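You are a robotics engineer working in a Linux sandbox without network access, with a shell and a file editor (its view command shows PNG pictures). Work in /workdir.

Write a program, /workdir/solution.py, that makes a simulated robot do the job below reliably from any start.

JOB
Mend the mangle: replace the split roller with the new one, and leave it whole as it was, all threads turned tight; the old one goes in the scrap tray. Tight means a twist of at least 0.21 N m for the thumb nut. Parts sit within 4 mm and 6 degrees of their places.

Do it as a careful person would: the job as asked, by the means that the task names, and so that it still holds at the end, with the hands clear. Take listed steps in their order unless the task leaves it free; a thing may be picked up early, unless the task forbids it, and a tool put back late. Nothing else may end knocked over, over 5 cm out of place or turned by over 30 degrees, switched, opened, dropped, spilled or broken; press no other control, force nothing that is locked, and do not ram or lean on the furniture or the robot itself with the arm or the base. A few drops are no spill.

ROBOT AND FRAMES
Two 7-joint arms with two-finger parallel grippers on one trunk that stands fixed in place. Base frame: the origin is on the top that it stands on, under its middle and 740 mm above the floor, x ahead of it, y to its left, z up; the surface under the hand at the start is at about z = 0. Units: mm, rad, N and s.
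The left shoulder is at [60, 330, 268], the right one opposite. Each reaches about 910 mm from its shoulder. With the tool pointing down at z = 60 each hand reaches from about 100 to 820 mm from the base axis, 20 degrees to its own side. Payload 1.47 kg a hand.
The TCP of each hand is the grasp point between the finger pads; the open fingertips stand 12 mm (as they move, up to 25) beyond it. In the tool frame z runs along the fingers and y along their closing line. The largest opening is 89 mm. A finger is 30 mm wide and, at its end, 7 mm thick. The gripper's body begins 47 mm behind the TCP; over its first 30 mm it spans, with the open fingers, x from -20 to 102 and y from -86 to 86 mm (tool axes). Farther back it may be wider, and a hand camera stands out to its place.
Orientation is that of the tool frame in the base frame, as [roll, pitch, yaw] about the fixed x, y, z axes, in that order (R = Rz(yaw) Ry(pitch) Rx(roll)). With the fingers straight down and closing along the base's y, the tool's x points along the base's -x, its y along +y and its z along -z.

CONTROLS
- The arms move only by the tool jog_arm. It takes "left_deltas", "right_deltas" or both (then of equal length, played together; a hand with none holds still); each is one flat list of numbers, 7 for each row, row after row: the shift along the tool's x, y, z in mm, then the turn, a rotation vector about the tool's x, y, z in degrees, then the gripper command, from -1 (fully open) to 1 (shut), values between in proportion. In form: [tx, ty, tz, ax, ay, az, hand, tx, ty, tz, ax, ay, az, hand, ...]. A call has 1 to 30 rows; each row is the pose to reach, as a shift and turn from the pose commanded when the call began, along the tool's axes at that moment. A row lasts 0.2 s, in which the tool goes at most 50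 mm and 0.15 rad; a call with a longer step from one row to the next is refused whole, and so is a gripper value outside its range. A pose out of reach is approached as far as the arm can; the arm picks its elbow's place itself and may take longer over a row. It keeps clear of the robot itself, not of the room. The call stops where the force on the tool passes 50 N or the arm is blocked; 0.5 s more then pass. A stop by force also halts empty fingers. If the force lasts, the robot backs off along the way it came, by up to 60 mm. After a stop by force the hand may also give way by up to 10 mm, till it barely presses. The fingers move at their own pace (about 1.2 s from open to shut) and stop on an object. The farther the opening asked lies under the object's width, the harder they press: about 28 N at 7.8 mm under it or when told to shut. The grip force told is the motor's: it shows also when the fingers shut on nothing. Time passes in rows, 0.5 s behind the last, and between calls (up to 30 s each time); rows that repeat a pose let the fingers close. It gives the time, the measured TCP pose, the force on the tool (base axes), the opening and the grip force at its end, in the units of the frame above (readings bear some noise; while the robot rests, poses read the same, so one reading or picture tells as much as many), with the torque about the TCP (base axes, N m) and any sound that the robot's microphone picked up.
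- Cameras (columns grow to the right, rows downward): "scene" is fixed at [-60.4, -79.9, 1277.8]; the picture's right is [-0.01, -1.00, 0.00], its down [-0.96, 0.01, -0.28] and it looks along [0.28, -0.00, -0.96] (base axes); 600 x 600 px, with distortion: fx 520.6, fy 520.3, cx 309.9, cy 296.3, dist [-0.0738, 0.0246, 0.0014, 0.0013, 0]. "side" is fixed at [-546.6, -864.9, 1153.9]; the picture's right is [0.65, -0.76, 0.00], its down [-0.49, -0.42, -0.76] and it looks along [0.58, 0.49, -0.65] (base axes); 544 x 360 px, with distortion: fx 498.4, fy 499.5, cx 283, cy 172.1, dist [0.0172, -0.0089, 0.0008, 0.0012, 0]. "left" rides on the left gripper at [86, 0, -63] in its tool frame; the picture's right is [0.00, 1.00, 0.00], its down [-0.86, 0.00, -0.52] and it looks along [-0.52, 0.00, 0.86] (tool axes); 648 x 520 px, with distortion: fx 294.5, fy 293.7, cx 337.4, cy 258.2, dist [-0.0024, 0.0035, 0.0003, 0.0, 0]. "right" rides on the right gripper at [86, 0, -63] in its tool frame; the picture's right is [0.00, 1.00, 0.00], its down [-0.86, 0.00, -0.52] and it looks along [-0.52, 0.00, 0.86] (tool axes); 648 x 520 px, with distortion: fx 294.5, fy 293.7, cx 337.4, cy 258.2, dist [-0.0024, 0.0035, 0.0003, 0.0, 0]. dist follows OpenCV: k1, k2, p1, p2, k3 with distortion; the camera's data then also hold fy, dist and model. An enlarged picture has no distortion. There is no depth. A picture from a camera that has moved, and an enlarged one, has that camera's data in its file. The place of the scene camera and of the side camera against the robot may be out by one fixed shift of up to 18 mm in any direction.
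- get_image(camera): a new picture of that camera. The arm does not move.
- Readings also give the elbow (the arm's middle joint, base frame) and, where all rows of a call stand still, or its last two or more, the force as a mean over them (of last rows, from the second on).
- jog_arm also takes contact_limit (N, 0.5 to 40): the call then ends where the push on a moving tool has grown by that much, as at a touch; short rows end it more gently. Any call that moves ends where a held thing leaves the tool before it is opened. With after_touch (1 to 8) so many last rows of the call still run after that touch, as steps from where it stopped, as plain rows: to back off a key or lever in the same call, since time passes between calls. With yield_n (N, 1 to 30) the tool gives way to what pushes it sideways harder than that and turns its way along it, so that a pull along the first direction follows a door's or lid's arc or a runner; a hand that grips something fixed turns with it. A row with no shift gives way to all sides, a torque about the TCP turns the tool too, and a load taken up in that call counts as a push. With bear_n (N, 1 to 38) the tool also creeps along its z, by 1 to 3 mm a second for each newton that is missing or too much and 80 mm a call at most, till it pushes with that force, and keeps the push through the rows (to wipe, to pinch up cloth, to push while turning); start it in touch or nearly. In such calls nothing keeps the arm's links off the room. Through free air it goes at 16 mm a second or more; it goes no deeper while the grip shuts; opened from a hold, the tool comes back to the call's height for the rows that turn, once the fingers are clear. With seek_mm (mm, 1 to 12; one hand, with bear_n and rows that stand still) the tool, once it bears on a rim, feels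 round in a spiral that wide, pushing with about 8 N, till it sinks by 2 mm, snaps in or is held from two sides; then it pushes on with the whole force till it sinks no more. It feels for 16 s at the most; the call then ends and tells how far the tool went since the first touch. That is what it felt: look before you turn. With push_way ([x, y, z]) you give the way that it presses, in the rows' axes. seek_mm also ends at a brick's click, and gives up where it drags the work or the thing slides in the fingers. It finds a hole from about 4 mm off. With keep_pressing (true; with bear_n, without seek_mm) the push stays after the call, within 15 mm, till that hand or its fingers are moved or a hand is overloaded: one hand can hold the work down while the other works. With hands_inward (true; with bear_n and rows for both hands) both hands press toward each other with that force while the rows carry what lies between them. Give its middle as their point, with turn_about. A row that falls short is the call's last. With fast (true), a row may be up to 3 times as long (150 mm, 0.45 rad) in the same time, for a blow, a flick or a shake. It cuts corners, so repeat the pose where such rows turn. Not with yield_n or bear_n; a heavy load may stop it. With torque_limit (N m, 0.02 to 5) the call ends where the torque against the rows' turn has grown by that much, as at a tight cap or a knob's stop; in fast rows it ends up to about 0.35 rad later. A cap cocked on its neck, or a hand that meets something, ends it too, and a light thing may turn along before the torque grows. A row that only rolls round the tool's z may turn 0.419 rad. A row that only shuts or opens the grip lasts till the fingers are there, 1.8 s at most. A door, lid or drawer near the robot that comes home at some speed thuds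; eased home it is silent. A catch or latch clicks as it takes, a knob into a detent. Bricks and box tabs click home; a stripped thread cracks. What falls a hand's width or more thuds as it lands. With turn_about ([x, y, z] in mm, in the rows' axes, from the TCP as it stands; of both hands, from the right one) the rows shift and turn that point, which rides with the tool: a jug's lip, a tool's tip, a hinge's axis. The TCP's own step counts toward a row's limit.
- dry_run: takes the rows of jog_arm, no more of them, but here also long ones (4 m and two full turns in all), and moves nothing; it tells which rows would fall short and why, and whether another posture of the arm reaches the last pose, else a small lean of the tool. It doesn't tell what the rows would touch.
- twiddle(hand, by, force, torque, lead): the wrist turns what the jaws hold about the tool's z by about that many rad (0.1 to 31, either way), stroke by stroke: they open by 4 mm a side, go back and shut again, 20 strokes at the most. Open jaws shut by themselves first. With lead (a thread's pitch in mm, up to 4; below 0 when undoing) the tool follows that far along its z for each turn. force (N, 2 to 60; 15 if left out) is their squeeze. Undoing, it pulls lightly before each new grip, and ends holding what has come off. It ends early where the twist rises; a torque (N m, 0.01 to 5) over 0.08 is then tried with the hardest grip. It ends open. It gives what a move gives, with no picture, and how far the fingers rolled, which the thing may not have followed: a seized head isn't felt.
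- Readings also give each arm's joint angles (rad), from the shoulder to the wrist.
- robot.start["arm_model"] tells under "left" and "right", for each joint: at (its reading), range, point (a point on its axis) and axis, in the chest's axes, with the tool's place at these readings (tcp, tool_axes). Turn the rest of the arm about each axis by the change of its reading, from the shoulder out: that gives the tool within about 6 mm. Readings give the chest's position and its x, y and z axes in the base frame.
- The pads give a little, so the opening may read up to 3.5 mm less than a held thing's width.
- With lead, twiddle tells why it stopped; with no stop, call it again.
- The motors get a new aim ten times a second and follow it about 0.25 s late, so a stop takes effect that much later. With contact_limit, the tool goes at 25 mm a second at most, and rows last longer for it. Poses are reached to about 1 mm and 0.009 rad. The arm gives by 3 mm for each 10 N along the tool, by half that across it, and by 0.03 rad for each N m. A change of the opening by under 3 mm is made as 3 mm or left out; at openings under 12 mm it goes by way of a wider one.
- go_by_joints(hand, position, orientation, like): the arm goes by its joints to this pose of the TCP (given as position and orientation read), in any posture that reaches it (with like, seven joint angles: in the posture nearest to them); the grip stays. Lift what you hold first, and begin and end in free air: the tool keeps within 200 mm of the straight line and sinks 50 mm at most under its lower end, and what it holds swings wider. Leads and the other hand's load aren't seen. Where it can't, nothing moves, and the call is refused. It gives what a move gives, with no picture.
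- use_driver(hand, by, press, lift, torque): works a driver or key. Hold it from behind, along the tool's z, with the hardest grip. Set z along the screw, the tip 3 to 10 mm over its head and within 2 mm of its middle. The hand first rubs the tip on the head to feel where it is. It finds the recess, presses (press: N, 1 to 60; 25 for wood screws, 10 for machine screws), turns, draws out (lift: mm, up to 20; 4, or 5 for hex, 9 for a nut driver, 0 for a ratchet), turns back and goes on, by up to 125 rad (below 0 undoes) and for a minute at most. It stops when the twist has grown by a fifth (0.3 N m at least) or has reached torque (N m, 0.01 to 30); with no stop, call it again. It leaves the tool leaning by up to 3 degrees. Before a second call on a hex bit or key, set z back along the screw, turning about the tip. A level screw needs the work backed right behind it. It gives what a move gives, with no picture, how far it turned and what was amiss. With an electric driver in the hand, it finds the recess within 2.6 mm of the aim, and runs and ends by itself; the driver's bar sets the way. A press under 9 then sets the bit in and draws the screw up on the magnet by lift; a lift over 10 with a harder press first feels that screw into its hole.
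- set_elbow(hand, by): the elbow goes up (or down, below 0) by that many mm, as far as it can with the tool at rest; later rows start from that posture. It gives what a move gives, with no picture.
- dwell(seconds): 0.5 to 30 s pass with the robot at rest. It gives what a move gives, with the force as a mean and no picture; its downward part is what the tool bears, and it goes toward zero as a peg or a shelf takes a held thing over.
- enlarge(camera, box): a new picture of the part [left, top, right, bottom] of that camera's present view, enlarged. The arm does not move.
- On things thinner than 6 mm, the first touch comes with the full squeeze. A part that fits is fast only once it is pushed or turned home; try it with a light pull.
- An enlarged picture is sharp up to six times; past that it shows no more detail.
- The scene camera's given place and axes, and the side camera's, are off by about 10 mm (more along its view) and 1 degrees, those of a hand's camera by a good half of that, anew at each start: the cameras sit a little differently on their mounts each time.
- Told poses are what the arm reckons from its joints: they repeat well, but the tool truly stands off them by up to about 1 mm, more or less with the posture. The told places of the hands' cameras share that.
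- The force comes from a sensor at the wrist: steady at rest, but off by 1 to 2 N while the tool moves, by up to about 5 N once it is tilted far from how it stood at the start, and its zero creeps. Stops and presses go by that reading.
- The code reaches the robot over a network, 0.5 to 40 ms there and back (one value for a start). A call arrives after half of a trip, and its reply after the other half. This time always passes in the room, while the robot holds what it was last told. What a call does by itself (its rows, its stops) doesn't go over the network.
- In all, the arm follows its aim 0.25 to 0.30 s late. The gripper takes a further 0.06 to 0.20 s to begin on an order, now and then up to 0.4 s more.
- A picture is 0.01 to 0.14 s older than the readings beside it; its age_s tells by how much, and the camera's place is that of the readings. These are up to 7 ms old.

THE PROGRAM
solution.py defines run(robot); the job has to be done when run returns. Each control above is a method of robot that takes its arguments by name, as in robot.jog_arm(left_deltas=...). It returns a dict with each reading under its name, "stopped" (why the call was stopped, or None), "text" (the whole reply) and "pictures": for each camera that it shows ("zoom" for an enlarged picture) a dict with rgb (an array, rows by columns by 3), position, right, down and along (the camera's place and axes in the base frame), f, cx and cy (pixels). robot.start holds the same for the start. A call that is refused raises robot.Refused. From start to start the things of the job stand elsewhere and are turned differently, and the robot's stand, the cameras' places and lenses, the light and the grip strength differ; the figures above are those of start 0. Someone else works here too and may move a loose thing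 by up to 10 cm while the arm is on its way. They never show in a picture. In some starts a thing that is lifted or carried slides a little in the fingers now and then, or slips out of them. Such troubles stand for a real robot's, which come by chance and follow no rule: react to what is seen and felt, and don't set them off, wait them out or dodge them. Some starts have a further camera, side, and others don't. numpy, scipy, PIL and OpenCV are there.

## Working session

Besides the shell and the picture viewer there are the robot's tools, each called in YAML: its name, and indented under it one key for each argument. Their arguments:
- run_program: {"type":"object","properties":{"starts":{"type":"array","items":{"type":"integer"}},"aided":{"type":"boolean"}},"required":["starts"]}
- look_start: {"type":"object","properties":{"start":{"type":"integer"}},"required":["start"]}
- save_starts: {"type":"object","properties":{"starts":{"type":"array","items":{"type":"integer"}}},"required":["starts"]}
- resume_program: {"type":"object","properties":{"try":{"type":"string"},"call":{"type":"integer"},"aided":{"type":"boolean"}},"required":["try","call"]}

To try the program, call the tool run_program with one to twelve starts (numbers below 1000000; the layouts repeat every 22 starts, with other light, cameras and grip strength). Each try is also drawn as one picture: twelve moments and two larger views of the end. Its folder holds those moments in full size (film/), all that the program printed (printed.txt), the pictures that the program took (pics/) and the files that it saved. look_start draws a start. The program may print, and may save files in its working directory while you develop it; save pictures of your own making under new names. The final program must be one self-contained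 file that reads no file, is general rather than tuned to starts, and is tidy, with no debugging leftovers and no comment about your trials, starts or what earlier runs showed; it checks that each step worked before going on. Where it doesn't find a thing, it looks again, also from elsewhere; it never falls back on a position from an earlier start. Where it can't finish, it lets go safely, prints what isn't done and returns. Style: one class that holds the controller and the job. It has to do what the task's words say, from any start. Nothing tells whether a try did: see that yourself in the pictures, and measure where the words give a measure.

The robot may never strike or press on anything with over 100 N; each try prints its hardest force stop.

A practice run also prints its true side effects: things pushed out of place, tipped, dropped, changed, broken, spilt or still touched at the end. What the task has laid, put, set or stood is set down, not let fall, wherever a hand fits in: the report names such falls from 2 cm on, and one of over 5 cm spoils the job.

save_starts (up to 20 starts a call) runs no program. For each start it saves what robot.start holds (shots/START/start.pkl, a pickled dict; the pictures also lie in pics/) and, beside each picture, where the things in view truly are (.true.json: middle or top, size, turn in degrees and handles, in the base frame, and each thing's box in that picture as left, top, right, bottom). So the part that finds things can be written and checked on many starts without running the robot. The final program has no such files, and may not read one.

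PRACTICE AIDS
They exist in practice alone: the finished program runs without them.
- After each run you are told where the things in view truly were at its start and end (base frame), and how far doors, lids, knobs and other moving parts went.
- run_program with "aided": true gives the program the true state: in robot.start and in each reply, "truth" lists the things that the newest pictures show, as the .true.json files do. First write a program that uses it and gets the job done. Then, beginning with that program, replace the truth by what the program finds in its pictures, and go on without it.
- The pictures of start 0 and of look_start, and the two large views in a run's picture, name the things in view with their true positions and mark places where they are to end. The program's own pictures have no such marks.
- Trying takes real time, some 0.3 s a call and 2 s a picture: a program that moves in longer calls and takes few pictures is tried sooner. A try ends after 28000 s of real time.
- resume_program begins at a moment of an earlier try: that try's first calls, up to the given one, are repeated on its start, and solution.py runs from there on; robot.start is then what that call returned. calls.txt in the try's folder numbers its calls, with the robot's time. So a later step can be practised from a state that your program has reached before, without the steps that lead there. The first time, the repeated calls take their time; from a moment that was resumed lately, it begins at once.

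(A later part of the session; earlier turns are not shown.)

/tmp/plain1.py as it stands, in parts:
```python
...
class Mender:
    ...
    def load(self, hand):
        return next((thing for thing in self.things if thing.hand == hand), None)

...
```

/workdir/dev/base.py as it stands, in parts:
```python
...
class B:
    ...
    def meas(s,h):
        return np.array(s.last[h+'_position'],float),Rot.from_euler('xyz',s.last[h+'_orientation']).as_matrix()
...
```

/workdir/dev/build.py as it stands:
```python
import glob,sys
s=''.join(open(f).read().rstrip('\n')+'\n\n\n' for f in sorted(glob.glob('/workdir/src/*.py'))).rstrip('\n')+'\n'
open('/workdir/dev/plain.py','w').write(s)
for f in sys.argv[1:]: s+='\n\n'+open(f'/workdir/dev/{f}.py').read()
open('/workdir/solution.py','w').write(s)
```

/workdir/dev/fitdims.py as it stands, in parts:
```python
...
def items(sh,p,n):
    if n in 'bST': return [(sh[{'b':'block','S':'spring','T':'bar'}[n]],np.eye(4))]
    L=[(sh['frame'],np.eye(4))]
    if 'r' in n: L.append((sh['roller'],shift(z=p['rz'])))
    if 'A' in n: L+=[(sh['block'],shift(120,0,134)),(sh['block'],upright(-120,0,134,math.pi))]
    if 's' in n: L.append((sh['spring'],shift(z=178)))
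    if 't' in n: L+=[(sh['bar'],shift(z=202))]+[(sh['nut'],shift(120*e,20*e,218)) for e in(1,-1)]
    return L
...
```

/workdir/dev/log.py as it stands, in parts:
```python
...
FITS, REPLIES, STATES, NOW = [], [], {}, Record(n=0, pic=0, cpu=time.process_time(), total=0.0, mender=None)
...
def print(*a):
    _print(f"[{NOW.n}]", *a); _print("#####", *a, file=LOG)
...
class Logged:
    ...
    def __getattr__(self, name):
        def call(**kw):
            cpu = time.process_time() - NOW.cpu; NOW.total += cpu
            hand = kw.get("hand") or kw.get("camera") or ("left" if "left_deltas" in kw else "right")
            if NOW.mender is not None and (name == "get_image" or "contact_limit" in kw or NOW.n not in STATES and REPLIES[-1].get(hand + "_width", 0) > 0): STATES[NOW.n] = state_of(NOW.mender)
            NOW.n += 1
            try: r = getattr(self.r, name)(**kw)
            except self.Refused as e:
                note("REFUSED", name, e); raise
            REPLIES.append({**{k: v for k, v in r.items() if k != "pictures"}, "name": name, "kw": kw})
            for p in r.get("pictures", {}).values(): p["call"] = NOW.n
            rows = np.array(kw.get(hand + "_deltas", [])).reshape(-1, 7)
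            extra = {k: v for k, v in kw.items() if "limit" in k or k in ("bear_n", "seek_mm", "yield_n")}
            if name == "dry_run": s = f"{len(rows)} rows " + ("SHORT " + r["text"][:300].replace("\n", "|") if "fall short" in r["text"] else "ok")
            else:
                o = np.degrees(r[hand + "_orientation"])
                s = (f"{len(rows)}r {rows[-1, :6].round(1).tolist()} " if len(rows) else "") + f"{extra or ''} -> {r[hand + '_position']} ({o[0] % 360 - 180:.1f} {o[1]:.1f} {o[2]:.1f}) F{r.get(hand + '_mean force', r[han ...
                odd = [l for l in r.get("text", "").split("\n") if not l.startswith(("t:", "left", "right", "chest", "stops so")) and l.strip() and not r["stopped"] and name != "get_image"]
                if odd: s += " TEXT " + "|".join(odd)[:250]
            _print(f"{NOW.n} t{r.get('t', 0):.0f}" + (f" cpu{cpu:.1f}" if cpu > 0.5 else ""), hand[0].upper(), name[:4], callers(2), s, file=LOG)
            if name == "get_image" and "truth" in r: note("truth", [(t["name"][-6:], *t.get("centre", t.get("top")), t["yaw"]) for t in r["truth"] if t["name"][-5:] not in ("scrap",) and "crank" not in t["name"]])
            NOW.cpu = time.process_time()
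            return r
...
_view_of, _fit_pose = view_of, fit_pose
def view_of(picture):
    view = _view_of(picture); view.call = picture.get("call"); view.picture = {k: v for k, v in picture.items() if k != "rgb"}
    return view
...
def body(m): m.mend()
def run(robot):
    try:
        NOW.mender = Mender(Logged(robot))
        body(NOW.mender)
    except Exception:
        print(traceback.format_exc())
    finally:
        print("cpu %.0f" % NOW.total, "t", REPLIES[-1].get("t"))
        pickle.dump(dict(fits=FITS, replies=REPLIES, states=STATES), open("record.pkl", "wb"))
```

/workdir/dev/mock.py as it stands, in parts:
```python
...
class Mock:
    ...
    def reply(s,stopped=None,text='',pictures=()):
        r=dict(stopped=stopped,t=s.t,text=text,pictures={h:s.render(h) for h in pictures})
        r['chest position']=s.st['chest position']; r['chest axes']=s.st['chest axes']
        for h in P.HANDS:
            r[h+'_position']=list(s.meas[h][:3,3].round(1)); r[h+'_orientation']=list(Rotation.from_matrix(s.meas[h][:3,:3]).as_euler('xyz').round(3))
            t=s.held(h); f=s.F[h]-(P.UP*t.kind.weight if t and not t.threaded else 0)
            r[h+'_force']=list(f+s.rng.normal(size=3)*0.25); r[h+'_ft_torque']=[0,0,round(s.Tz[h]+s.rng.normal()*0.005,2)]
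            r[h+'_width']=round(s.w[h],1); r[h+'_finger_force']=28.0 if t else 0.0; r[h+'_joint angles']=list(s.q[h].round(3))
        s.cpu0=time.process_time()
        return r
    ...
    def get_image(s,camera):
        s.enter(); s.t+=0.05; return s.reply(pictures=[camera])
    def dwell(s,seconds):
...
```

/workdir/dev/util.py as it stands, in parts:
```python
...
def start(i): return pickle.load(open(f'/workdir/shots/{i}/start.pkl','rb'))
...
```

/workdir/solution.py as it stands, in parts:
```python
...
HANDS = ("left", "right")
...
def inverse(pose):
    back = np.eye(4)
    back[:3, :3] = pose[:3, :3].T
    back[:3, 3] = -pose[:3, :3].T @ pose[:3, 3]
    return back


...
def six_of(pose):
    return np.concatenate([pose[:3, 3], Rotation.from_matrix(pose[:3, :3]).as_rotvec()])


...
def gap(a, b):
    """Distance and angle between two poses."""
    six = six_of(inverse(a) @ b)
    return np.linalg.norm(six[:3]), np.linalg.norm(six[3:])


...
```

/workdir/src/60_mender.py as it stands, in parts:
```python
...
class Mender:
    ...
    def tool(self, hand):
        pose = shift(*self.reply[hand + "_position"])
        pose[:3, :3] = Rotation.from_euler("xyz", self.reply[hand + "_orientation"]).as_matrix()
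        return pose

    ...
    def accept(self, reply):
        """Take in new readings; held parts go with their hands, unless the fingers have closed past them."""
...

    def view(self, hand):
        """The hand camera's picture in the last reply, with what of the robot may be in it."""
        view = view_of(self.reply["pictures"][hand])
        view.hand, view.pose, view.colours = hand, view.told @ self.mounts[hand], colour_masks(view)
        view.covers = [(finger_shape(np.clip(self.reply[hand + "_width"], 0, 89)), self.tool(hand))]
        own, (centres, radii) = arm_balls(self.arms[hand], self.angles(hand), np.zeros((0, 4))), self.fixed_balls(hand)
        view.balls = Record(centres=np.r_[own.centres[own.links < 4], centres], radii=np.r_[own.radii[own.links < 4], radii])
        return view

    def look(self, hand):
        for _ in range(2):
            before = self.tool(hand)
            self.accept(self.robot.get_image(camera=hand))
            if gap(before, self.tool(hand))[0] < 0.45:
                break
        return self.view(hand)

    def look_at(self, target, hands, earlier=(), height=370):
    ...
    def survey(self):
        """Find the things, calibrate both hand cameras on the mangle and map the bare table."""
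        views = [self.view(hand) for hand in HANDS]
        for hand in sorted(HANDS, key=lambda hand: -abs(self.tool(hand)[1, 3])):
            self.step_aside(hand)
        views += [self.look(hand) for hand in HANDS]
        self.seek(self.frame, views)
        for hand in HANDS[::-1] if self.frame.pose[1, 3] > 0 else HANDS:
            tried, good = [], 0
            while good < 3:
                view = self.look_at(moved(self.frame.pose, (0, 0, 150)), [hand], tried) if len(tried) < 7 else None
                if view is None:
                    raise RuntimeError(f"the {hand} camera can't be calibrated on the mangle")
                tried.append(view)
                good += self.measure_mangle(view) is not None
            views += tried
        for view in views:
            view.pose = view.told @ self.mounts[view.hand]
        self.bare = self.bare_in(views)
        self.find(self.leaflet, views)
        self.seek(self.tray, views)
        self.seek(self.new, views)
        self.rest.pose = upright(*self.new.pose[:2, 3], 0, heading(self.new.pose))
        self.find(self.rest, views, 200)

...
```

```bash
cd /workdir; python3 - <<'E'
import pickle
r=pickle.load(open('runs/011_start4/record.pkl','rb'))
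for k,v in r['replies'][-1].items(): print(k,str(v)[:600])
print()
for k,v in r['replies'][-2].items(): print(k,str(v)[:200])
E
cat runs/011_start4/log.txt | cut -c1-250; ls runs/011_start4/pics; cat runs/011_start4/pics/*left.json; grep -n "dry" -A3 runs/010_start16/log.txt | head -20; cat /tmp/sweep1.txt
```

```text
stopped None
text taken
taken 
truth [{'name': 'mangle frame', 'centre': [175.0, 55.0, 117.0], 'size': [280.0, 140.0, 234.0], 'yaw': -92.0, 'tilt': 0, 'foot_top_z': [0.0, 234.0]}, {'name': 'crank roller', 'centre': [174.0, 24.0, 64.0], 'size': [334.0, 44.0, 85.0], 'yaw': -92.0, 'tilt': 0, 'foot_top_z': [22.0, 107.0]}, {'name': 'new roller', 'centre': [300.0, -300.0, 34.0], 'size': [272.0, 44.0, 44.0], 'yaw': 0.0, 'tilt': 0, 'foot_top_z': [12.0, 56.0]}, {'name': 'bearing block', 'centre': [179.0, 175.0, 160.0], 'size': [29.0, 30.0, 52.0], 'yaw': 88.0, 'tilt': 0, 'foot_top_z': [134.0, 186.0]}, {'name': 'bearing block', 'centre': [1
name get_image
kw {'camera': 'left'}

stopped None
text t: 17.2
left_position: [250.0, 579.6, 450.1]
left_orientation: [-3.141, 0.0, 1.74]
left_force: [-0.3, -0.2, 0.0]
left_ft_torque: [0.03, -0.04, 0.0]
left_width: 88.9
left_finger_force: 0.0
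left_joint a
t 17.2
left_position [250.0, 579.6, 450.1]
left_orientation [-3.141, 0.0, 1.74]
left_force [-0.3, -0.2, 0.0]
left_ft_torque [0.03, -0.04, 0.0]
left_width 88.9
left_finger_force 0.0
left_joint angles [-0.173, -0.546, -0.461, 1.824, -0.241, 1.81, 1.108]
left_elbow [-53.9, 334.1, 543.1]
right_position [249.9, -579.8, 450.3]
right_orientation [3.136, 0.0, -1.749]
right_force [0.1, 0.1, 0.0]
right_ft_torque [-0.02, 0.01, 0.0]
right_width 88.9
right_finger_force 0.1
right_joint angles [-0.274, -0.518, -0.405, 1.82, -0.206, 1.803, 1.07]
right_elbow [-45.1, -321.9, 547.0]
right joints allow a turn about the tool's z of [2.269, -5.236]
chest position [-0.1, -0.1, 268.1]
chest axes [[1.0, 0.0, 0.0], [0.0, 1.0, 0.0], [0.0, 0.0, 1.0]]
truth [{'name': 'mangle frame', 'centre': [175.0, 55.0, 117.0], 'size': [280.0, 140.0, 234.0], 'yaw': -92.0, 'tilt': 0, 'foot_top_z': [0.0, 234.0]}, {'name': 'crank roller', 'centre': [174.0, 24.0, 64.0], '
name jog_arm
kw {'right_deltas': [2.7604464043870394, 13.644911381831264, -0.35714959734985996, -0.26046769856860036, -0.09485097190934381, 8.187341035490531, -0.9977528089887642, 4.842250707154449, 27.32952318451872
1 t7 L jog_ step_aside>go 30r [82.9, 271.8, -3.4, -0.0, 0.1, -234.2]  -> [292.9, 542.8, 450.1] (-0.2 0.0 54.4) F[-0.2, -0.2, 0.1] T[0.03, -0.02, 0.0] w88.9 
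2 t9 L jog_ step_aside>go 7r [5.1, -56.6, -0.1, 0.2, 0.1, -45.6]  -> [249.8, 579.7, 450.0] (0.0 0.0 99.8) F[-0.3, -0.2, 0.0] T[0.03, -0.04, 0.0] w88.9 
3 t15 R jog_ step_aside>go 30r [66.1, -414.5, 0.7, 0.1, 0.2, 240.0]  -> [305.2, -539.3, 481.4] (0.3 -0.1 -59.8) F[-0.1, 0.0, 0.4] T[0.0, -0.02, 0.0] w88.9 
4 t17 R jog_ step_aside>go 7r [7.4, 68.5, 31.1, -0.3, -0.0, 40.2]  -> [249.9, -579.8, 450.3] (-0.3 0.0 -100.2) F[0.1, 0.1, 0.0] T[-0.02, 0.01, 0.0] w88.9 
##### Traceback (most recent call last):
  File "solution.py", line 1619, in run
    body(NOW.mender)
    ~~~~^^^^^^^^^^^^
  File "solution.py", line 1615, in body
    def body(m): m.mend()
                 ~~~~~~^^
  File "solution.py", line 1525, in mend
    self.survey()
    ~~~~~~~~~~~^^
  File "solution.py", line 1150, in survey
    views += [self.look(hand) for hand in HANDS]
              ~~~~~~~~~^^^^^^
  File "solution.py", line 993, in look
    self.accept(self.robot.get_image(camera=hand))
                ~~~~~~~~~~~~~~~~~~~~^^^^^^^^^^^^^
  File "solution.py", line 1581, in call
    o = np.degrees(r[hand + "_orientation"])
                   ~^^^^^^^^^^^^^^^^^^^^^^^
KeyError: 'left_orientation'

##### cpu 0 t None
000_left.json
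000_left.png
000_right.json
000_right.png
000_scene.json
000_scene.png
000_side.json
000_side.png
007_left.json
007_left.png
{"position": [290.1, 270.0, 509.8], "right": [-0.0016, 1.0, -0.0], "down": [0.857, 0.0015, 0.5154], "along": [0.5154, 0.0008, -0.857], "f": 294.5, "cx": 337.4, "cy": 258.2, "fy": 293.7, "dist": [-0.0024, 0.0035, 0.0003, 0.0, 0], "model": "radial", "age_s": 0.049}{"position": [236.1, 664.1, 513.1], "right": [0.9855, 0.17, -0.0021], "down": [0.1467, -0.8434, 0.5169], "along": [0.0861, -0.5096, -0.8561], "f": 294.5, "cx": 337.4, "cy": 258.2, "fy": 293.7, "dist": [-0.0024, 0.0035, 0.0003, 0.0, 0], "model": "radial", "age_s": 0.041}   !! call 157 t 315 new hits rest by 4.4
    480 Trying again: the top bar won't go into its seat.
    766 Trying again: the top bar won't go into its seat.
    1045 Trying again: the top bar won't go into its seat.
    1318 Trying again: the top bar won't go into its seat.
    1318 Stopped: the top bar couldn't be brought to its place. Not done: put back the top bar, put back the second thumb nut, put back the first thumb nut.
== start 0: bad ['first thumb nut', 'second thumb nut', 'top bar'] notes 1 sim 1332 cpu 16 calls 1319 pics 56 real 31
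== start 1: bad [] notes 0 sim 579 cpu 14 calls 308 pics 46 real 28
   !! call 154 t 310 new hits rest by 4.1
== start 2: bad [] notes 1 sim 573 cpu 12 calls 298 pics 46 real 25
    143 Trying again: the split roller found no even ground.
   !! call 174 t 340 new hits rest by 4.3
== start 3: bad [] notes 1 sim 613 cpu 12 calls 337 pics 50 real 26
   !! call 154 t 317 new hits rest by 4.2
== start 4: bad [] notes 1 sim 593 cpu 12 calls 317 pics 46 real 25
```

```bash
cd /workdir; python3 - <<'E'
p='/workdir/src/60_mender.py'; s=open(p).read()
s=s.replace('''    def view(self, hand):
        """The hand camera's picture in the last reply, with what of the robot may be in it."""
        view = view_of(self.reply["pictures"][hand])
''','''    def view(self, hand, reply):
        """The hand camera's picture in a reply, with what of the robot may be in it."""
        view = view_of(reply["pictures"][hand])
''')
s=s.replace('''        for _ in range(2):
            before = self.tool(hand)
            self.accept(self.robot.get_image(camera=hand))
            if gap(before, self.tool(hand))[0] < 0.45:
                break
        return self.view(hand)
''','''        return self.view(hand, self.robot.get_image(camera=hand))
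''')
s=s.replace("views = [self.view(hand) for hand in HANDS]","views = [self.view(hand, self.robot.start) for hand in HANDS]")
open(p,'w').write(s)
p='/workdir/dev/log.py'; s=open(p).read()
s=s.replace('''            else:
                o = np''','''            elif name == "get_image":
                v = _view_of(r["pictures"][hand]); v0 = NOW.cams[hand]
                s = "drift " + str(six_of(inverse(NOW.mender.tool(hand)) @ v.told @ inverse(v0)) * (1, 1, 1, 100, 100, 100))
            else:
                o = np''')
s=s.replace('''        body(NOW.mender)''','''        NOW.cams = {h: inverse(NOW.mender.tool(h)) @ _view_of(robot.start["pictures"][h]).told for h in HANDS}
        body(NOW.mender)''')
s=s.replace('''REPLIES[-1].get("t"))''','''NOW.mender.reply.get("t"))''').replace('''print("cpu %.0f" % NOW.total, "t", NOW.mender.reply.get("t"))''','''print("cpu %.0f t %s" % (NOW.total, NOW.mender.reply.get("t")))''')
s=s.replace('''NOW.n not in STATES and REPLIES[-1].get(hand + "_width", 0) > 0)''','''True)''')
s=s.replace('''if k != "pictures"}, "name"''','''if k not in ("pictures",)}, "name"''')
open(p,'w').write(s)
p='/workdir/dev/mock.py'; s=open(p).read()
s=s.replace("return s.reply(pictures=[camera])","return {k:v for k,v in s.reply(pictures=[camera]).items() if k in('pictures','text','stopped')}")
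s=s.replace("list(s.meas[h][:3,3].round(1))","s.meas[h][:3,3].round(1).tolist()").replace("list(f+s.rng.normal(size=3)*0.25)","(f+s.rng.normal(size=3)*0.25).round(1).tolist()")
open(p,'w').write(s)
E
python3 dev/build.py log; export OMP_NUM_THREADS=1 OPENBLAS_NUM_THREADS=1; cd /tmp/w; PLAIN=/workdir/solution.py timeout 500 python3 /workdir/dev/mock.py 4 2>&1 | tail -30; sed -n 5,14p log.txt; ls -la
```

```text
   !! call 159 t 321 new hits rest by 4.4
    300 cpu 12 t 580.7615234885714
== start 4: bad [] notes 1 sim 581 cpu 12 calls 300 pics 46 real 25
5 t0 L get_ survey>look drift [-0.03  0.05  0.05  0.04 -0.03 -0.05]
6 t0 R get_ survey>look drift [ 0.09 -0.08  0.01 -0.06 -0.   -0.06]
      fit find FRAME [5] (179.2 50.8 -3.9 | 0.4 0.2 88.5) moved [-3.21 -7.15 -3.89] [ 0.38  0.18 -1.51] share 0.97 n 1035
      fit find FRAME [5] (181.1 121.3 2.3 | 0.2 0.3 89.3) moved [-10.33  -4.21   2.3 ] [0.14 0.31 5.28] share 0.36 n 1020
7 t22 cpu0.9 R jog_ look_at>go 19r [-544.7, 126.1, 80.4, 0.0, 0.0, -40.1]  -> [220.6, -21.1, 369.7] (-0.0 -0.0 -60.0) F[-0.1, 0.1, 0.1] T[0, 0, 0.0] w88.8 
8 t0 R get_ look_at>look drift [ 0.02 -0.02 -0.05  0.02  0.03 -0.05]
      fit measure_mangle FRAME [8] (168.0 59.9 -2.9 | 0.7 -0.5 88.6) moved [ 8.86 11.42 -2.86] [ 0.69 -0.48  0.16] share 0.98 n 888
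      mangle (173.0 56.4 -0.0 | 0.0 -0.0 88.7) seen (172.8 56.6 -0.3 | 0.1 -0.1 88.6) mount [-0.06  2.26 -4.13] [ 0.67 -0.28 -0.16]
9 t26 R jog_ look_at>go 17r [-132.7, -70.2, -0.3, 0.0, 0.0, -120.0]  -> [214.8, 128.5, 370.2] (-0.0 0.1 60.0) F[-0.3, -0.3, 0.1] T[0, 0, -0.0] w88.8 
10 t0 R get_ look_at>look drift [ 0.08 -0.05  0.01 -0.02  0.05  0.  ]
total 7360
drwxr-xr-x 2 agent agent    4096 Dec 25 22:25 .
drwxrwxrwt 6 root  root     4096 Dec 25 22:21 ..
-rw-r--r-- 1 agent agent   58920 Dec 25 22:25 log.txt
-rw-r--r-- 1 agent agent 7464902 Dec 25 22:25 record.pkl
```

run_program:
  starts: [4]
  aided: true

```text
start 4: the program ran to its end; ended at 432 s after 222 calls; force stops 0; side effects: mg split is still touched; picture: runs/012_start4/film.png
truly, at the start (base frame, mm): mangle frame middle [175.0, 55.0, 117.0], turned -92.0 degrees; crank roller middle [174.0, 24.0, 64.0], turned -92.0 degrees; new roller middle [300.0, -300.0, 34.0], turned 0.0 degrees; bearing block middle [179.0, 175.0, 160.0], turned 88.0 degrees; bearing block middle [171.0, -65.0, 160.0], turned -92.0 degrees; leaf spring middle [175.0, 55.0, 190.0], turned -92.0 degrees; top bar middle [175.0, 55.0, 210.0], turned -92.0 degrees; thumb nut middle [158.0, 176.0, 227.0], turned -92.0 degrees; thumb nut middle [192.0, -65.0, 227.0], turned -92.0 degrees; split roller middle [175.0, 55.0, 129.0], turned -92.0 degrees; scrap top [294.0, 433.0, 4.0], turned -70.0 degrees
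truly, at the end (base frame, mm): mangle frame middle [175.0, 55.0, 117.0], turned -92.0 degrees; crank roller middle [174.0, 24.0, 64.0], turned -92.0 degrees; new roller middle [300.0, -300.0, 34.0], turned 0.0 degrees; bearing block middle [400.0, 229.0, 26.0], turned 118.0 degrees; bearing block middle [350.0, -83.0, 26.0], turned -92.0 degrees; leaf spring middle [473.0, 349.0, 11.0], turned -152.0 degrees; top bar middle [496.0, 132.0, 8.0], turned -92.0 degrees; thumb nut middle [375.0, 132.0, 9.0], turned -48.0 degrees; thumb nut middle [376.0, -11.0, 9.0], turned -53.0 degrees; split roller middle [250.0, 578.0, 439.0], turned 100.0 degrees; scrap top [294.0, 433.0, 4.0], turned -70.0 degrees
[51] Done: take off the first thumb nut.
[82] Done: take off the second thumb nut.
[96] Done: take off the top bar.
[118] Done: take off the leaf spring.
[134] Done: take off the first bearing block.
[149] Done: take off the second bearing block.
[164] Trying again: the split roller found no even ground.
[183] Trying again: the split roller found no even ground.
[202] Trying again: the split roller found no even ground.
[220] Trying again: the split roller found no even ground.
[220] Stopped: the split roller couldn't be brought to its place. Not done: scrap the split roller, put in the new roller, put back the second bearing block, put back the first bearing block, put back the leaf spring, put back the top bar, put back the second thumb nut, put back the first thumb nut.
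[222] cpu 11 t 432.2
```

```bash
cat /tmp/sweep1.txt
```

```text
   !! call 157 t 315 new hits rest by 4.4
    480 Trying again: the top bar won't go into its seat.
    766 Trying again: the top bar won't go into its seat.
    1045 Trying again: the top bar won't go into its seat.
    1318 Trying again: the top bar won't go into its seat.
    1318 Stopped: the top bar couldn't be brought to its place. Not done: put back the top bar, put back the second thumb nut, put back the first thumb nut.
== start 0: bad ['first thumb nut', 'second thumb nut', 'top bar'] notes 1 sim 1332 cpu 16 calls 1319 pics 56 real 31
== start 1: bad [] notes 0 sim 579 cpu 14 calls 308 pics 46 real 28
   !! call 154 t 310 new hits rest by 4.1
== start 2: bad [] notes 1 sim 573 cpu 12 calls 298 pics 46 real 25
    143 Trying again: the split roller found no even ground.
   !! call 174 t 340 new hits rest by 4.3
== start 3: bad [] notes 1 sim 613 cpu 12 calls 337 pics 50 real 26
   !! call 154 t 317 new hits rest by 4.2
== start 4: bad [] notes 1 sim 593 cpu 12 calls 317 pics 46 real 25
   !! call 152 t 309 left link 6 hits new by 4.8
    158 Trying again: the mangle isn't to be seen.
   !! call 163 t 331 left link 6 hits new by 5.6
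== start 5: bad [] notes 2 sim 613 cpu 15 calls 328 pics 50 real 29
   !! call 155 t 310 right link 6 hits new by 8.0
    155 Trying again: the fingers missed the new roller.
    163 Trying again: the fingers missed the new roller.
   !! call 165 t 323 right link 6 hits new by 1.8
   !! call 171 t 332 right link 6 hits new by 8.0
    171 Trying again: the fingers missed the new roller.
    182 Trying again: the fingers missed the new roller.
   !! call 189 t 353 right link 6 hits new by 1.6
== start 6: bad [] notes 4 sim 611 cpu 19 calls 332 pics 50 real 32
    228 Trying again: the leaf spring won't go into its seat.
    233 Trying again: the leaf spring found no even ground.
    233 Trying again: the right hand finds no way with the leaf spring.
    233 Trying again: the right hand finds no way with the leaf spring.
    233 Trying again: the right hand finds no way with the leaf spring.
    233 Trying again: the right hand finds no way with the leaf spring.
    233 Trying again: the right hand finds no way with the leaf spring.
    233 Stopped: the leaf spring couldn't be brought to its place. Not done: put back the leaf spring, put back the top bar, put back the second thumb nut, put back the first thumb nut.
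== start 7: bad ['first thumb nut', 'second thumb nut', 'top bar', 'leaf spring'] notes 0 sim 436 cpu 11 calls 234 pics 40 real 19
   !! call 163 t 338 new hits rest by 4.5
== start 8: bad [] notes 1 sim 603 cpu 11 calls 309 pics 46 real 25
   !! call 165 t 333 new hits rest by 4.2
== start 9: bad [] notes 1 sim 603 cpu 12 calls 320 pics 46 real 25
   !! call 164 t 337 right link 6 hits rest by 3.4
   !! call 164 t 337 new hits rest by 5.1
== start 10: bad [] notes 2 sim 625 cpu 13 calls 333 pics 46 real 26
    151 Trying again: the split roller found no even ground.
    170 Trying again: the split roller found no even ground.
   !! call 199 t 373 new hits rest by 4.2
== start 11: bad [] notes 1 sim 636 cpu 12 calls 354 pics 52 real 26
   !! call 162 t 331 left link 6 hits new by 1.8
   !! call 163 t 332 left link 6 hits new by 2.3
   !! call 164 t 333 new hits rest by 4.4
    238 Trying again: no hand gets to the second thumb nut.
    240 Trying again: no hand gets to the second thumb nut.
    242 Trying again: no hand gets to the second thumb nut.
   !! call 244 t 449 left fell short
    244 Stopped: the left arm fell short of its way. Not done: put back the second thumb nut, put back the first thumb nut.
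== start 12: bad ['first thumb nut', 'second thumb nut'] notes 4 sim 455 cpu 12 calls 245 pics 40 real 20
   !! call 158 t 322 new hits rest by 4.1
== start 13: bad [] notes 1 sim 579 cpu 11 calls 295 pics 46 real 23
   !! call 160 t 328 new hits rest by 4.4
== start 14: bad [] notes 1 sim 592 cpu 11 calls 308 pics 46 real 23
    160 Trying again: the split roller found no even ground.
    178 Trying again: the split roller found no even ground.
   !! call 206 t 383 new hits rest by 4.1
== start 15: bad [] notes 1 sim 644 cpu 11 calls 349 pics 52 real 24
    151 Trying again: no hand gets to the new roller.
    153 Trying again: no hand gets to the new roller.
    155 Trying again: no hand gets to the new roller.
    157 Trying again: no hand gets to the new roller.
    159 Trying again: no hand gets to the new roller.
    161 Trying again: no hand gets to the new roller.
    163 Trying again: no hand gets to the new roller.
    165 Stopped: the new roller couldn't be brought to its place. Not done: put in the new roller, put back the second bearing block, put back the first bearing block, put back the leaf spring, put back the top bar, put back the second thumb nut, put back the first thumb nut.
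== start 16: bad ['first thumb nut', 'second thumb nut', 'top bar', 'leaf spring', 'first bearing block', 'second bearing block', 'new'] notes 0 sim 322 cpu 12 calls 166 pics 25 real 16
   !! call 160 t 325 new hits rest by 4.5
== start 17: bad [] notes 1 sim 595 cpu 10 calls 311 pics 46 real 22
== start 18: bad [] notes 0 sim 574 cpu 11 calls 303 pics 46 real 23
   !! call 158 t 317 new hits rest by 4.5
== start 19: bad [] notes 1 sim 589 cpu 11 calls 309 pics 46 real 23
   !! call 156 t 312 new hits rest by 4.3
== start 20: bad [] notes 1 sim 587 cpu 10 calls 307 pics 46 real 22
   !! call 73 t 175 left fell short
   !! call 163 t 323 new hits rest by 4.2
== start 21: bad [] notes 2 sim 587 cpu 10 calls 303 pics 46 real 22
```

View /workdir/runs/012_start4/film.png

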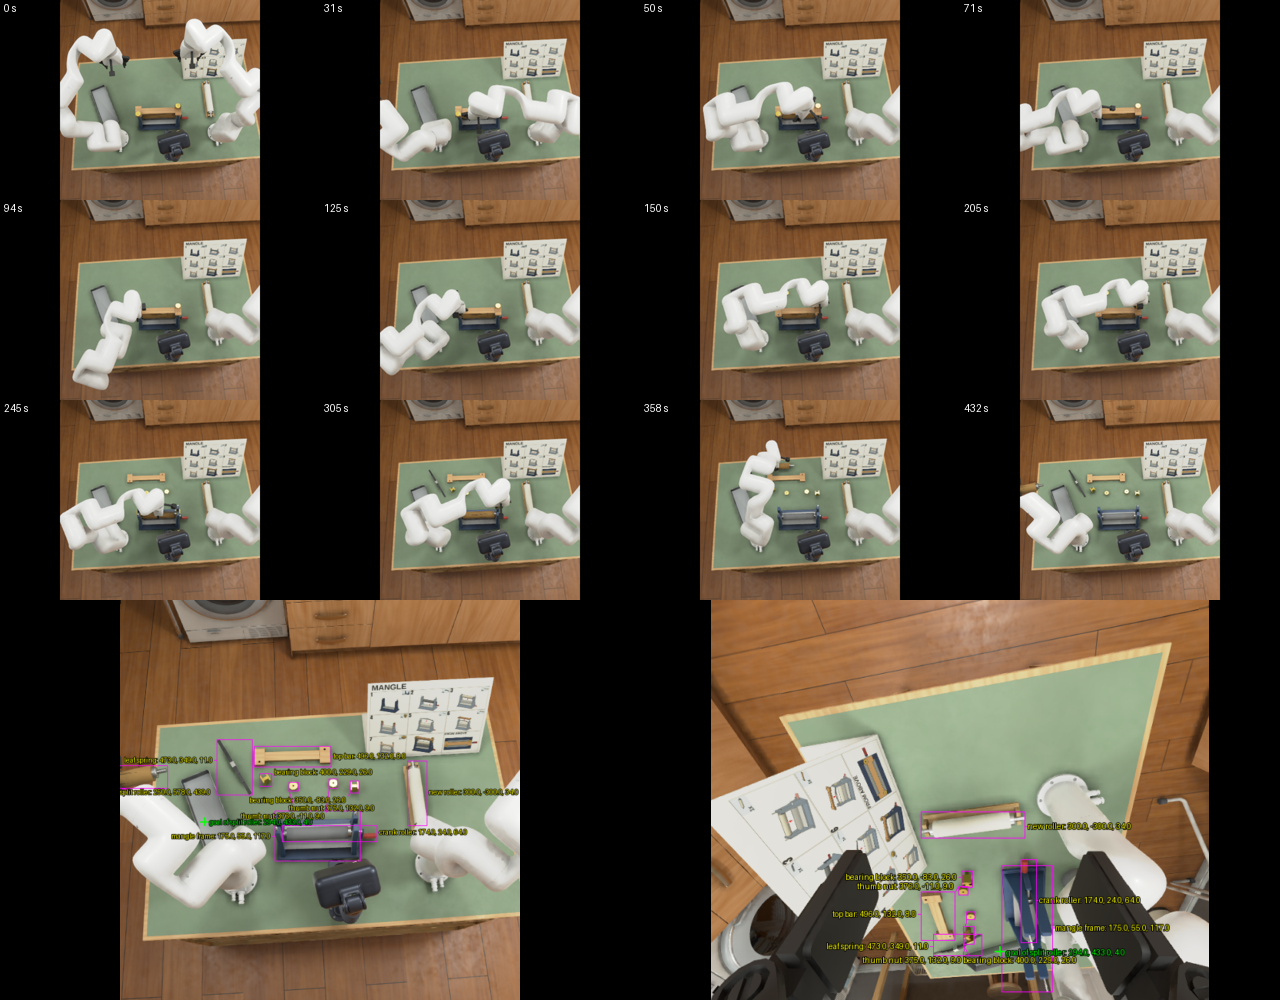

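```bash
cd /workdir; grep -v "truth" runs/012_start4/log.txt | cut -c1-200 | sed -n 5,100p
```

```text
5 t0 L get_ survey>look drift [-0.23  1.12  0.28  0.08 -0.09 -0.07]
6 t0 R get_ survey>look drift [ 0.76 -0.81 -0.5  -0.19 -0.03  0.06]
      fit find FRAME [5] (162.7 54.2 -10.6 | 0.5 -0.1 87.8) moved [ 12.22   3.29 -10.6 ] [ 0.48 -0.12 -2.19] share 0.94 n 1034
      fit find FRAME [5] (162.7 54.7 -10.4 | 0.5 -0.1 87.8) moved [-47.3    3.26 -10.37] [ 0.48 -0.14 -2.19] share 0.94 n 1034
      fit find FRAME [6] (171.2 32.3 -18.3 | -1.4 0.0 91.6) moved [ 50.34   0.8  -18.28] [-1.39 -0.    1.56] share 0.44 n 1022
7 t23 cpu0.9 R jog_ look_at>go 19r [-546.0, 142.1, 81.6, 0.2, 0.2, -40.0]  -> [202.9, -18.4, 366.8] (-0.0 -0.5 -60.0) F[-0.1, 0.0, 0.3] T[0.01, -0.01, 0.0] w88.9 
8 t0 R get_ look_at>look drift [ 1.21 -0.88 -0.38 -0.2  -0.3   0.15]
      fit measure_mangle FRAME [8] (176.5 49.3 6.0 | 0.2 -0.2 88.1) moved [ -4.4  -13.94   5.98] [ 0.19 -0.16  0.34] share 0.88 n 864
      mangle (177.4 48.1 0.1 | 0.0 -0.0 88.2) seen (177.3 48.1 0.3 | 0.0 0.0 88.2) mount [ 0.24 -2.31  4.53] [ 0.24 -0.04 -0.03]
9 t27 R jog_ look_at>go 18r [-112.2, -83.7, -4.2, 0.6, -0.3, -120.0]  -> [219.6, 120.8, 371.3] (0.3 0.2 60.0) F[0.2, 0.1, 0.1] T[-0.01, 0.03, 0.0] w88.9 
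10 t0 R get_ look_at>look drift [ 1.18  0.9  -0.47  0.04 -0.24  0.25]
      fit measure_mangle FRAME [10] (181.5 60.3 1.2 | -0.1 -0.2 88.3) moved [12.3  -3.73  1.13] [-0.12 -0.15  0.2 ] share 0.90 n 858
      mangle (175.8 54.9 0.1 | 0.0 -0.0 88.2) seen (175.9 55.1 0.5 | 0.0 -0.1 88.3) mount [-1.25  2.38  8.67] [ 0.09 -0.15 -0.02]
11 t31 R jog_ look_at>go 17r [-120.8, -77.6, 2.1, -0.4, -0.2, -120.0]  -> [92.2, 54.4, 369.1] (-0.2 0.2 -179.9) F[0.2, -0.1, 0.0] T[0.01, 0.03, 0.0] w88.9 
12 t0 R get_ look_at>look drift [-0.01  0.07  0.11  0.02 -0.04  0.16]
      fit measure_mangle FRAME [12] (176.0 54.8 -0.3 | 0.1 0.1 88.2) moved [-0.09 -0.26 -0.34] [ 0.05  0.13 -0.06] share 0.84 n 1034
      mangle (175.9 55.0 0.1 | 0.0 -0.0 88.2) seen (175.9 54.8 -0.2 | 0.0 0.1 88.2) mount [-1.43  2.29  8.52] [ 0.08 -0.12 -0.02]
13 t38 R jog_ step_aside>go 30r [-248.6, -548.4, -82.1, 0.2, -0.6, 234.3]  -> [340.1, -494.5, 450.3] (0.2 0.2 -54.3) F[-0.1, 0.1, -0.1] T[-0.02, -0.01, 0.0] w88.9 
14 t40 R jog_ step_aside>go 7r [16.9, 123.2, -0.2, -0.1, 0.2, 45.7]  -> [250.3, -579.3, 450.8] (0.2 -0.2 -99.9) F[0.1, 0.0, 0.2] T[0.0, 0.01, 0.0] w88.9 
15 t44 L jog_ look_at>go 17r [-422.6, -146.4, 82.0, -0.1, 0.2, 9.6]  -> [178.2, 139.0, 367.8] (0.0 -0.4 90.5) F[0.1, -0.1, 0.1] T[0.03, 0.01, 0.0] w88.9 
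16 t0 L get_ look_at>look drift [-0.24  0.98 -0.14 -0.   -0.28  0.1 ]
      fit measure_mangle FRAME [16] (168.3 56.3 -7.8 | 0.4 -0.3 87.9) moved [ 1.11  7.66 -7.87] [ 0.38 -0.25 -0.36] share 0.86 n 822
      mangle (175.9 55.0 -0.0 | 0.0 -0.0 88.1) seen (175.8 54.9 -0.2 | 0.0 -0.0 88.1) mount [ 4.01  2.99 -6.17] [-0.27  0.44 -0.04]
17 t50 L jog_ look_at>go 30r [-117.9, -68.5, -3.0, -0.8, 0.4, 225.0]  -> [110.1, 20.6, 371.4] (-0.1 -0.1 -134.7) F[0.0, 0.2, -0.1] T[-0.02, 0.0, 0.0] w88.9 
18 t52 L jog_ look_at>go 3r [10.1, -0.5, 1.4, 0.1, -0.1, 15.3]  -> [103.6, 12.9, 370.0] (-0.1 -0.2 -150.0) F[-0.3, 0.0, -0.2] T[0.01, -0.05, 0.0] w88.9 
19 t0 L get_ look_at>look drift [ 0.14 -0.1   0.27 -0.12 -0.1   0.03]
      fit measure_mangle FRAME [19] (175.2 55.1 -0.5 | -0.1 0.0 88.2) moved [ 0.04  0.7  -0.46] [-0.15  0.04  0.04] share 0.87 n 869
      mangle (175.6 54.9 -0.0 | -0.0 -0.0 88.2) seen (175.5 54.8 -0.1 | -0.1 0.0 88.2) mount [ 3.47  3.71 -6.37] [-0.22  0.46 -0.02]
20 t56 L jog_ look_at>go 16r [-125.3, -72.2, -0.5, 0.2, -0.0, -120.0]  -> [248.3, 12.5, 370.3] (-0.3 -0.3 -30.1) F[-0.3, -0.1, 0.0] T[0.02, -0.06, 0.0] w88.9 
21 t0 L get_ look_at>look drift [ 0.73  1.03  0.02 -0.09 -0.37 -0.08]
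      fit measure_mangle FRAME [21] (174.4 54.3 -0.2 | 0.1 -0.1 88.0) moved [-0.61  1.2  -0.14] [ 0.14 -0.09 -0.14] share 0.85 n 932
      mangle (175.5 54.7 -0.0 | 0.0 -0.0 88.2) seen (174.8 54.6 -0.2 | 0.1 -0.1 88.0) mount [ 3.22  3.84 -6.37] [-0.19  0.44 -0.04]
      fit find LEAFLET [6, 0] (563.0 -352.0 11.3 | 3.7 -0.3 -90.5) moved [ 4.04 24.99 11.34] [ 3.65 -0.29 -0.49] share 0.76 n 301
      fit find LEAFLET [12, 6] (210.9 -380.5 -9.1 | 1.6 0.2 -179.9) moved [ 9.1   2.46 -9.15] [1.63 0.15 0.08] share 0.46 n 280
      fit find LEAFLET [0, 6] (410.8 -386.2 -1.1 | 1.5 0.5 179.5) moved [-22.77   8.16  -1.13] [ 1.46  0.53 -0.53] share 0.40 n 307
      fit find TRAY [12, 5] (295.9 434.1 -6.3 | -0.0 -0.4 20.7) moved [  4.51 -18.16  -6.33] [-0.04 -0.4   2.69] share 0.58 n 500
      fit find TRAY [5, 12] (141.8 373.4 -4.3 | 0.1 0.2 22.6) moved [-5.14  3.81 -4.26] [ 0.09  0.2  -1.37] share 0.24 n 528
      fit find TRAY [12, 5] (246.2 415.4 -7.4 | 0.2 -0.1 20.5) moved [ 14.12 -22.    -7.43] [ 0.16 -0.08  2.51] share 0.40 n 508
      fit find ROLLER [12, 19] (298.3 -301.6 32.3 | -0.0 0.1 -0.4) moved [-5.65 10.4   2.31] [-0.    0.09 -0.36] share 0.83 n 396
      fit find ROLLER [12, 19] (252.0 -301.6 32.3 | -0.0 -1.1 0.7) moved [ 8.01 10.39  2.26] [-0.   -1.14  0.71] share 0.50 n 399
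      fit find ROLLER [16, 0] (569.0 -181.5 30.7 | -0.0 -0.7 132.3) moved [10.26 13.63  0.72] [ 0.   -0.72  0.31] share 0.21 n 242
      fit find REST [12, 19] (297.5 -304.1 1.0 | 0.0 -0.0 -0.0) moved [-0.81 -2.54  0.98] [ 0.03 -0.01  0.32] share 0.74 n 217
      fit find REST [12, 19] (297.5 -304.0 1.1 | 0.0 -0.0 -0.0) moved [ 1.14 -6.45  1.11] [ 0.02 -0.02 -0.02] share 0.74 n 217
      fit find REST [19, 0] (348.5 -301.9 3.6 | -0.1 -0.1 180.0) moved [7.86 4.35 3.6 ] [-0.08 -0.08 -0.01] share 0.58 n 180
22 t59 cpu2.0 L jog_ approach>go 7r [-158.9, -96.4, 43.0, 0.4, -0.2, -28.3]  -> [158.8, 176.0, 326.5] (0.0 -0.1 -1.9) F[-0.2, -0.2, -0.1] T[0.02, -0.03, 0.0] w42.5 
23 t0 L get_ approach>look drift [ 0.79  1.43  0.09 -0.11 -0.33 -0.05]
      fit measure_mangle FRAME [23] (174.6 54.1 0.6 | 0.0 -0.0 88.1) moved [-0.66  0.84  0.62] [-0.   -0.02 -0.02] share 0.83 n 722
      mangle (175.4 54.7 -0.0 | 0.0 -0.0 88.5) seen (175.3 54.7 0.4 | 0.0 -0.0 88.4) mount [ 2.3   3.6  -6.32] [-0.21  0.6  -0.31]
24 t0 L dry_ approach>in_reach 3 rows ok
25 t60 L jog_ bring>take 2r [-0.2, 1.0, 43.0, 0.0, -0.1, -0.3]  -> [158.4, 174.8, 283.4] (0.4 0.2 -1.4) F[-0.1, -0.1, -0.3] T[0.01, -0.01, 0.01] w42.5 
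26 t63 L jog_ bring>take 8r [0.4, -0.0, 36.9, -0.3, 0.2, 0.2] {'contact_limit': 5} -> [158.7, 175.7, 246.6] (-0.2 -0.4 -1.4) F[-0.2, 0.1, -0.1] T[-0.01, -0.04, 0.0] w42.5 
27 t63 L jog_ take>settle 1r [-0.0, 0.6, 0.1, 0.2, -0.4, 0.1]  -> [158.6, 174.1, 246.5] (0.4 0.3 -1.6) F[-0.2, -0.1, -0.2] T[0.02, -0.03, 0.0] w42.5 
28 t64 L jog_ take>settle 1r [0.0, -1.0, -0.0, -0.4, 0.3, -0.0]  -> [158.8, 175.4, 246.8] (-0.2 0.3 -1.6) F[-0.2, -0.1, -0.2] T[0.02, -0.02, 0.0] w42.5 
29 t66 L jog_ take>grip 1r [0.0, 0.0, 0.0, 0.0, 0.0, 0.0]  -> [158.6, 175.9, 246.7] (-0.1 -0.2 -1.5) F[-0.38, 1.22, -0.17] T[0.31, 0.02, -0.06] w29.9 
30 t66 L jog_ take>give_way 2r [0.0, -0.2, 0.0, 0.0, 0.0, 0.0]  -> [158.6, 175.9, 246.7] (-0.1 -0.2 -1.5) F[-0.1, -0.7, -0.1] T[0.31, -0.03, -0.01] w29.9 
31 t0 L dry_ swing>in_reach 10 rows ok
32 t0 L dry_ swing>in_reach 25 rows ok
33 t70 L jog_ unscrew>stroke 6r [0.0, 0.0, 0.0, 0.0, 0.0, 90.0]  -> [157.8, 176.1, 246.4] (-0.3 -0.3 -91.9) F[-4.3, 0.4, 0.9] T[0.04, 0.08, -0.01] w29.9 
34 t71 L jog_ unscrew>give_way 2r [0.0, 0.7, 0.0, 0.0, 0.0, 0.0]  -> [157.8, 176.1, 246.4] (-0.3 -0.3 -91.9) F[-3.3, 0.3, 0.5] T[0.02, 0.06, -0.01] w29.9 
35 t72 L jog_ unscrew>give_way 2r [0.0, 0.5, 0.0, 0.0, 0.0, 0.0]  -> [157.7, 176.1, 246.4] (-0.3 -0.3 -91.9) F[0.4, -0.1, 0.1] T[0.04, 0.14, -0.04] w29.9 
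36 t78 L jog_ unscrew>stroke 23r [0.0, 0.0, -0.9, 0.0, 0.0, -184.9]  -> [157.7, 176.0, 247.6] (-0.1 0.1 93.3) F[-1.0, 0.8, -0.3] T[0.03, -0.19, 0.02] w29.9 
37 t86 L jog_ unscrew>stroke 30r [0.0, 0.0, -0.9, 0.0, 0.0, 0.0]  -> [157.6, 175.7, 248.5] (-0.1 0.4 93.6) F[1.6, -0.1, 0.0] T[0.08, 0.16, 0.03] w29.9 
38 t94 L jog_ unscrew>stroke 30r [0.0, 0.0, -0.9, 0.0, 0.0, 0.0]  -> [157.7, 175.7, 249.2] (-0.1 0.1 93.3) F[0.5, 0.3, 0.1] T[0.05, -0.05, 0.0] w29.9 
39 t102 L jog_ unscrew>stroke 30r [0.0, 0.0, -0.9, 0.0, 0.0, 0.0]  -> [157.5, 175.6, 250.0] (-0.1 0.1 93.3) F[0.7, 0.0, 0.1] T[0.06, -0.07, 0.01] w29.9 
40 t110 L jog_ unscrew>stroke 30r [0.0, 0.0, -0.9, 0.0, 0.0, 0.0]  -> [157.7, 175.8, 251.5] (-0.2 0.3 93.4) F[0.5, -0.2, 0.3] T[0.08, -0.07, -0.01] w29.7 
41 t118 L jog_ unscrew>stroke 30r [0.0, 0.0, -0.9, 0.0, 0.0, 0.0]  -> [157.6, 175.5, 252.2] (-0.1 0.3 93.5) F[0.0, 0.2, 0.6] T[0.06, -0.1, -0.03] w29.7 
42 t125 L jog_ unscrew>stroke 26r [0.0, 0.0, -0.7, 0.0, 0.0, 94.2]  -> [157.5, 175.5, 252.2] (-0.2 0.1 -0.7) F[-0.4, -0.4, -0.2] T[0.07, -0.06, 0.0] w29.3 
43 t126 L jog_ take>unscrew 4r [0.0, 0.0, -4.0, 0.0, 0.0, 0.0] {'contact_limit': 5} -> [158.5, 175.8, 256.1] (-0.2 0.2 -1.0) F[-1.2, -0.4, -0.8] T[0.08, -0.06, 0.0] w29.3 
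44 t127 L jog_ take>draw_out 2r [-0.0, 0.0, -8.9, 0.0, 0.0, 0.0] {'contact_limit': 8.6} -> [158.4, 175.9, 265.6] (-0.2 0.1 -0.9) F[-0.2, -0.4, -0.8] T[0.07, -0.03, -0.01] w29.3 
45 t128 L jog_ take>draw_out 1r [0.1, 0.2, -19.4, 0.0, -0.1, 0.1]  -> [158.0, 176.1, 284.4] (-0.2 0.2 -1.0) F[-0.4, -0.5, -1.2] T[0.07, -0.05, 0.0] w29.3 
46 t131 L jog_ carry>go 11r [219.5, 39.7, 195.7, 0.3, 0.2, 30.6]  -> [376.3, 131.9, 88.8] (0.0 -0.1 -31.7) F[-0.2, -0.3, -0.7] T[0.06, -0.02, 0.0] w29.3 
47 t0 L get_ carry>look drift [ 1.08  1.   -0.11 -0.24 -0.33 -0.08]
      fit measure_load NUT [47] (376.7 131.5 60.8 | 0.0 0.1 -31.7) moved [ 0.53 -0.18 -0.03] [-0.02  0.18 -0.  ] share 0.98 n 58
      fit measure_load NUT [47] (376.7 131.5 60.8 | 0.0 0.2 -31.7) moved [ 0.49 -0.18 -0.05] [-0.02  0.32 -0.  ] share 0.98 n 58
48 t132 L jog_ bring>set_down 3r [-1.0, -0.1, 46.8, -0.0, 0.1, -0.1]  -> [375.5, 132.2, 42.0] (0.0 -0.1 -31.6) F[-0.3, -0.5, -0.7] T[0.08, -0.04, 0.0] w29.3 
49 t134 L jog_ set_down>lower 11r [-0.1, -0.3, 20.0, -0.0, 0.1, -0.1] {'contact_limit': 3} -> [375.3, 132.2, 28.0] (0.0 -0.1 -31.1) F[-0.5, -0.2, 0.5] T[0.06, -0.07, 0.0] w29.3 stopped in row 10 (left
50 t136 L jog_ let_go>grip 1r [0.0, 0.0, 0.0, 0.0, 0.0, 0.0]  -> [375.3, 132.3, 27.9] (0.0 -0.1 -31.1) F[-0.39, -0.29, 0.1] T[0.07, -0.05, 0.0] w42.5 
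51 t137 L jog_ set_down>let_go 4r [0.2, 0.0, -80.0, 0.0, 0.0, 0.0]  -> [375.0, 132.9, 107.8] (0.0 -0.1 -31.1) F[-0.5, -0.2, -0.1] T[0.04, -0.08, 0.0] w42.5 
##### Done: take off the first thumb nut.
52 t140 L jog_ approach>go 14r [-53.4, 264.4, -218.4, -0.1, -0.1, 60.4]  -> [191.4, -65.3, 326.1] (0.2 0.1 -91.8) F[-0.3, -0.4, 0.0] T[0.07, -0.04, 0.0] w42.5 
53 t0 L get_ approach>look drift [ 1.16  0.39  0.06 -0.21 -0.08 -0.1 ]
      fit measure_mangle FRAME [53] (174.6 54.2 -0.2 | 0.2 0.0 88.4) moved [-0.53  0.83 -0.23] [ 0.21  0.04 -0.07] share 0.87 n 780
      mangle (175.3 54.7 -0.0 | 0.0 -0.0 88.4) seen (174.7 54.3 -0.2 | 0.2 0.0 88.4) mount [ 2.5   3.65 -6.34] [-0.22  0.55 -0.32]
54 t0 L dry_ approach>in_reach 3 rows ok
55 t142 L jog_ bring>take 2r [0.9, -0.7, 43.3, -0.4, 0.1, -0.2]  -> [192.1, -66.0, 283.2] (-0.3 0.0 -91.7) F[-0.2, -0.4, 0.1] T[0.08, -0.03, 0.0] w42.5 
56 t144 L jog_ bring>take 8r [0.1, -0.2, 37.4, 0.1, 0.0, -0.1] {'contact_limit': 5} -> [192.1, -66.3, 244.8] (-0.3 0.1 -91.7) F[-0.2, -0.3, 0.0] T[0.06, -0.03, 0.0] w42.5 
57 t144 L jog_ take>settle 1r [-0.2, 0.0, -1.0, 0.1, 0.1, -0.1]  -> [192.1, -66.2, 246.8] (0.1 -0.5 -91.7) F[-0.4, 0.0, 0.0] T[0.0, -0.06, -0.01] w42.5 
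58 t145 L jog_ take>settle 1r [-0.1, 0.0, 1.0, -0.3, -0.5, -0.1]  -> [192.3, -66.2, 245.8] (-0.3 0.1 -91.2) F[-0.5, -0.3, 0.1] T[0.05, -0.07, 0.0] w42.5 
59 t146 L jog_ take>settle 1r [-0.1, 0.2, -0.0, 0.1, 0.1, 0.4]  -> [192.3, -66.3, 245.8] (-0.3 0.1 -91.7) F[-0.2, -0.2, 0.0] T[0.04, -0.03, 0.0] w42.5 
60 t147 L jog_ take>grip 1r [0.0, 0.0, 0.0, 0.0, 0.0, 0.0]  -> [192.4, -66.3, 245.8] (-0.3 0.1 -91.7) F[-0.28, -0.19, 0.22] T[0.04, -0.02, 0.0] w29.9 
61 t0 L dry_ swing>in_reach 17 rows ok
62 t0 L dry_ swing>in_reach 13 rows ok
63 t150 L jog_ unscrew>stroke 6r [0.0, 0.0, 0.0, 0.0, 0.0, 90.0]  -> [192.3, -65.3, 245.6] (-0.2 -0.3 178.0) F[-1.7, 1.6, 0.1] T[0.13, -0.05, -0.03] w29.9 
64 t151 L jog_ unscrew>give_way 2r [0.0, 0.3, 0.0, 0.0, 0.0, 0.0]  -> [192.3, -65.3, 245.6] (-0.2 -0.3 178.0) F[-1.8, 1.9, 0.0] T[0.12, -0.06, -0.03] w29.9 
65 t152 L jog_ unscrew>give_way 2r [0.0, 0.3, 0.0, 0.0, 0.0, 0.0]  -> [192.3, -65.3, 245.6] (-0.2 -0.3 178.0) F[-1.9, 1.9, 0.2] T[0.13, -0.05, -0.03] w29.9 
66 t153 L jog_ unscrew>give_way 2r [0.0, 0.3, 0.0, 0.0, 0.0, 0.0]  -> [192.3, -65.3, 245.6] (-0.1 -0.3 178.0) F[-0.6, 0.0, -0.1] T[0.14, -0.05, -0.03] w29.9 
```

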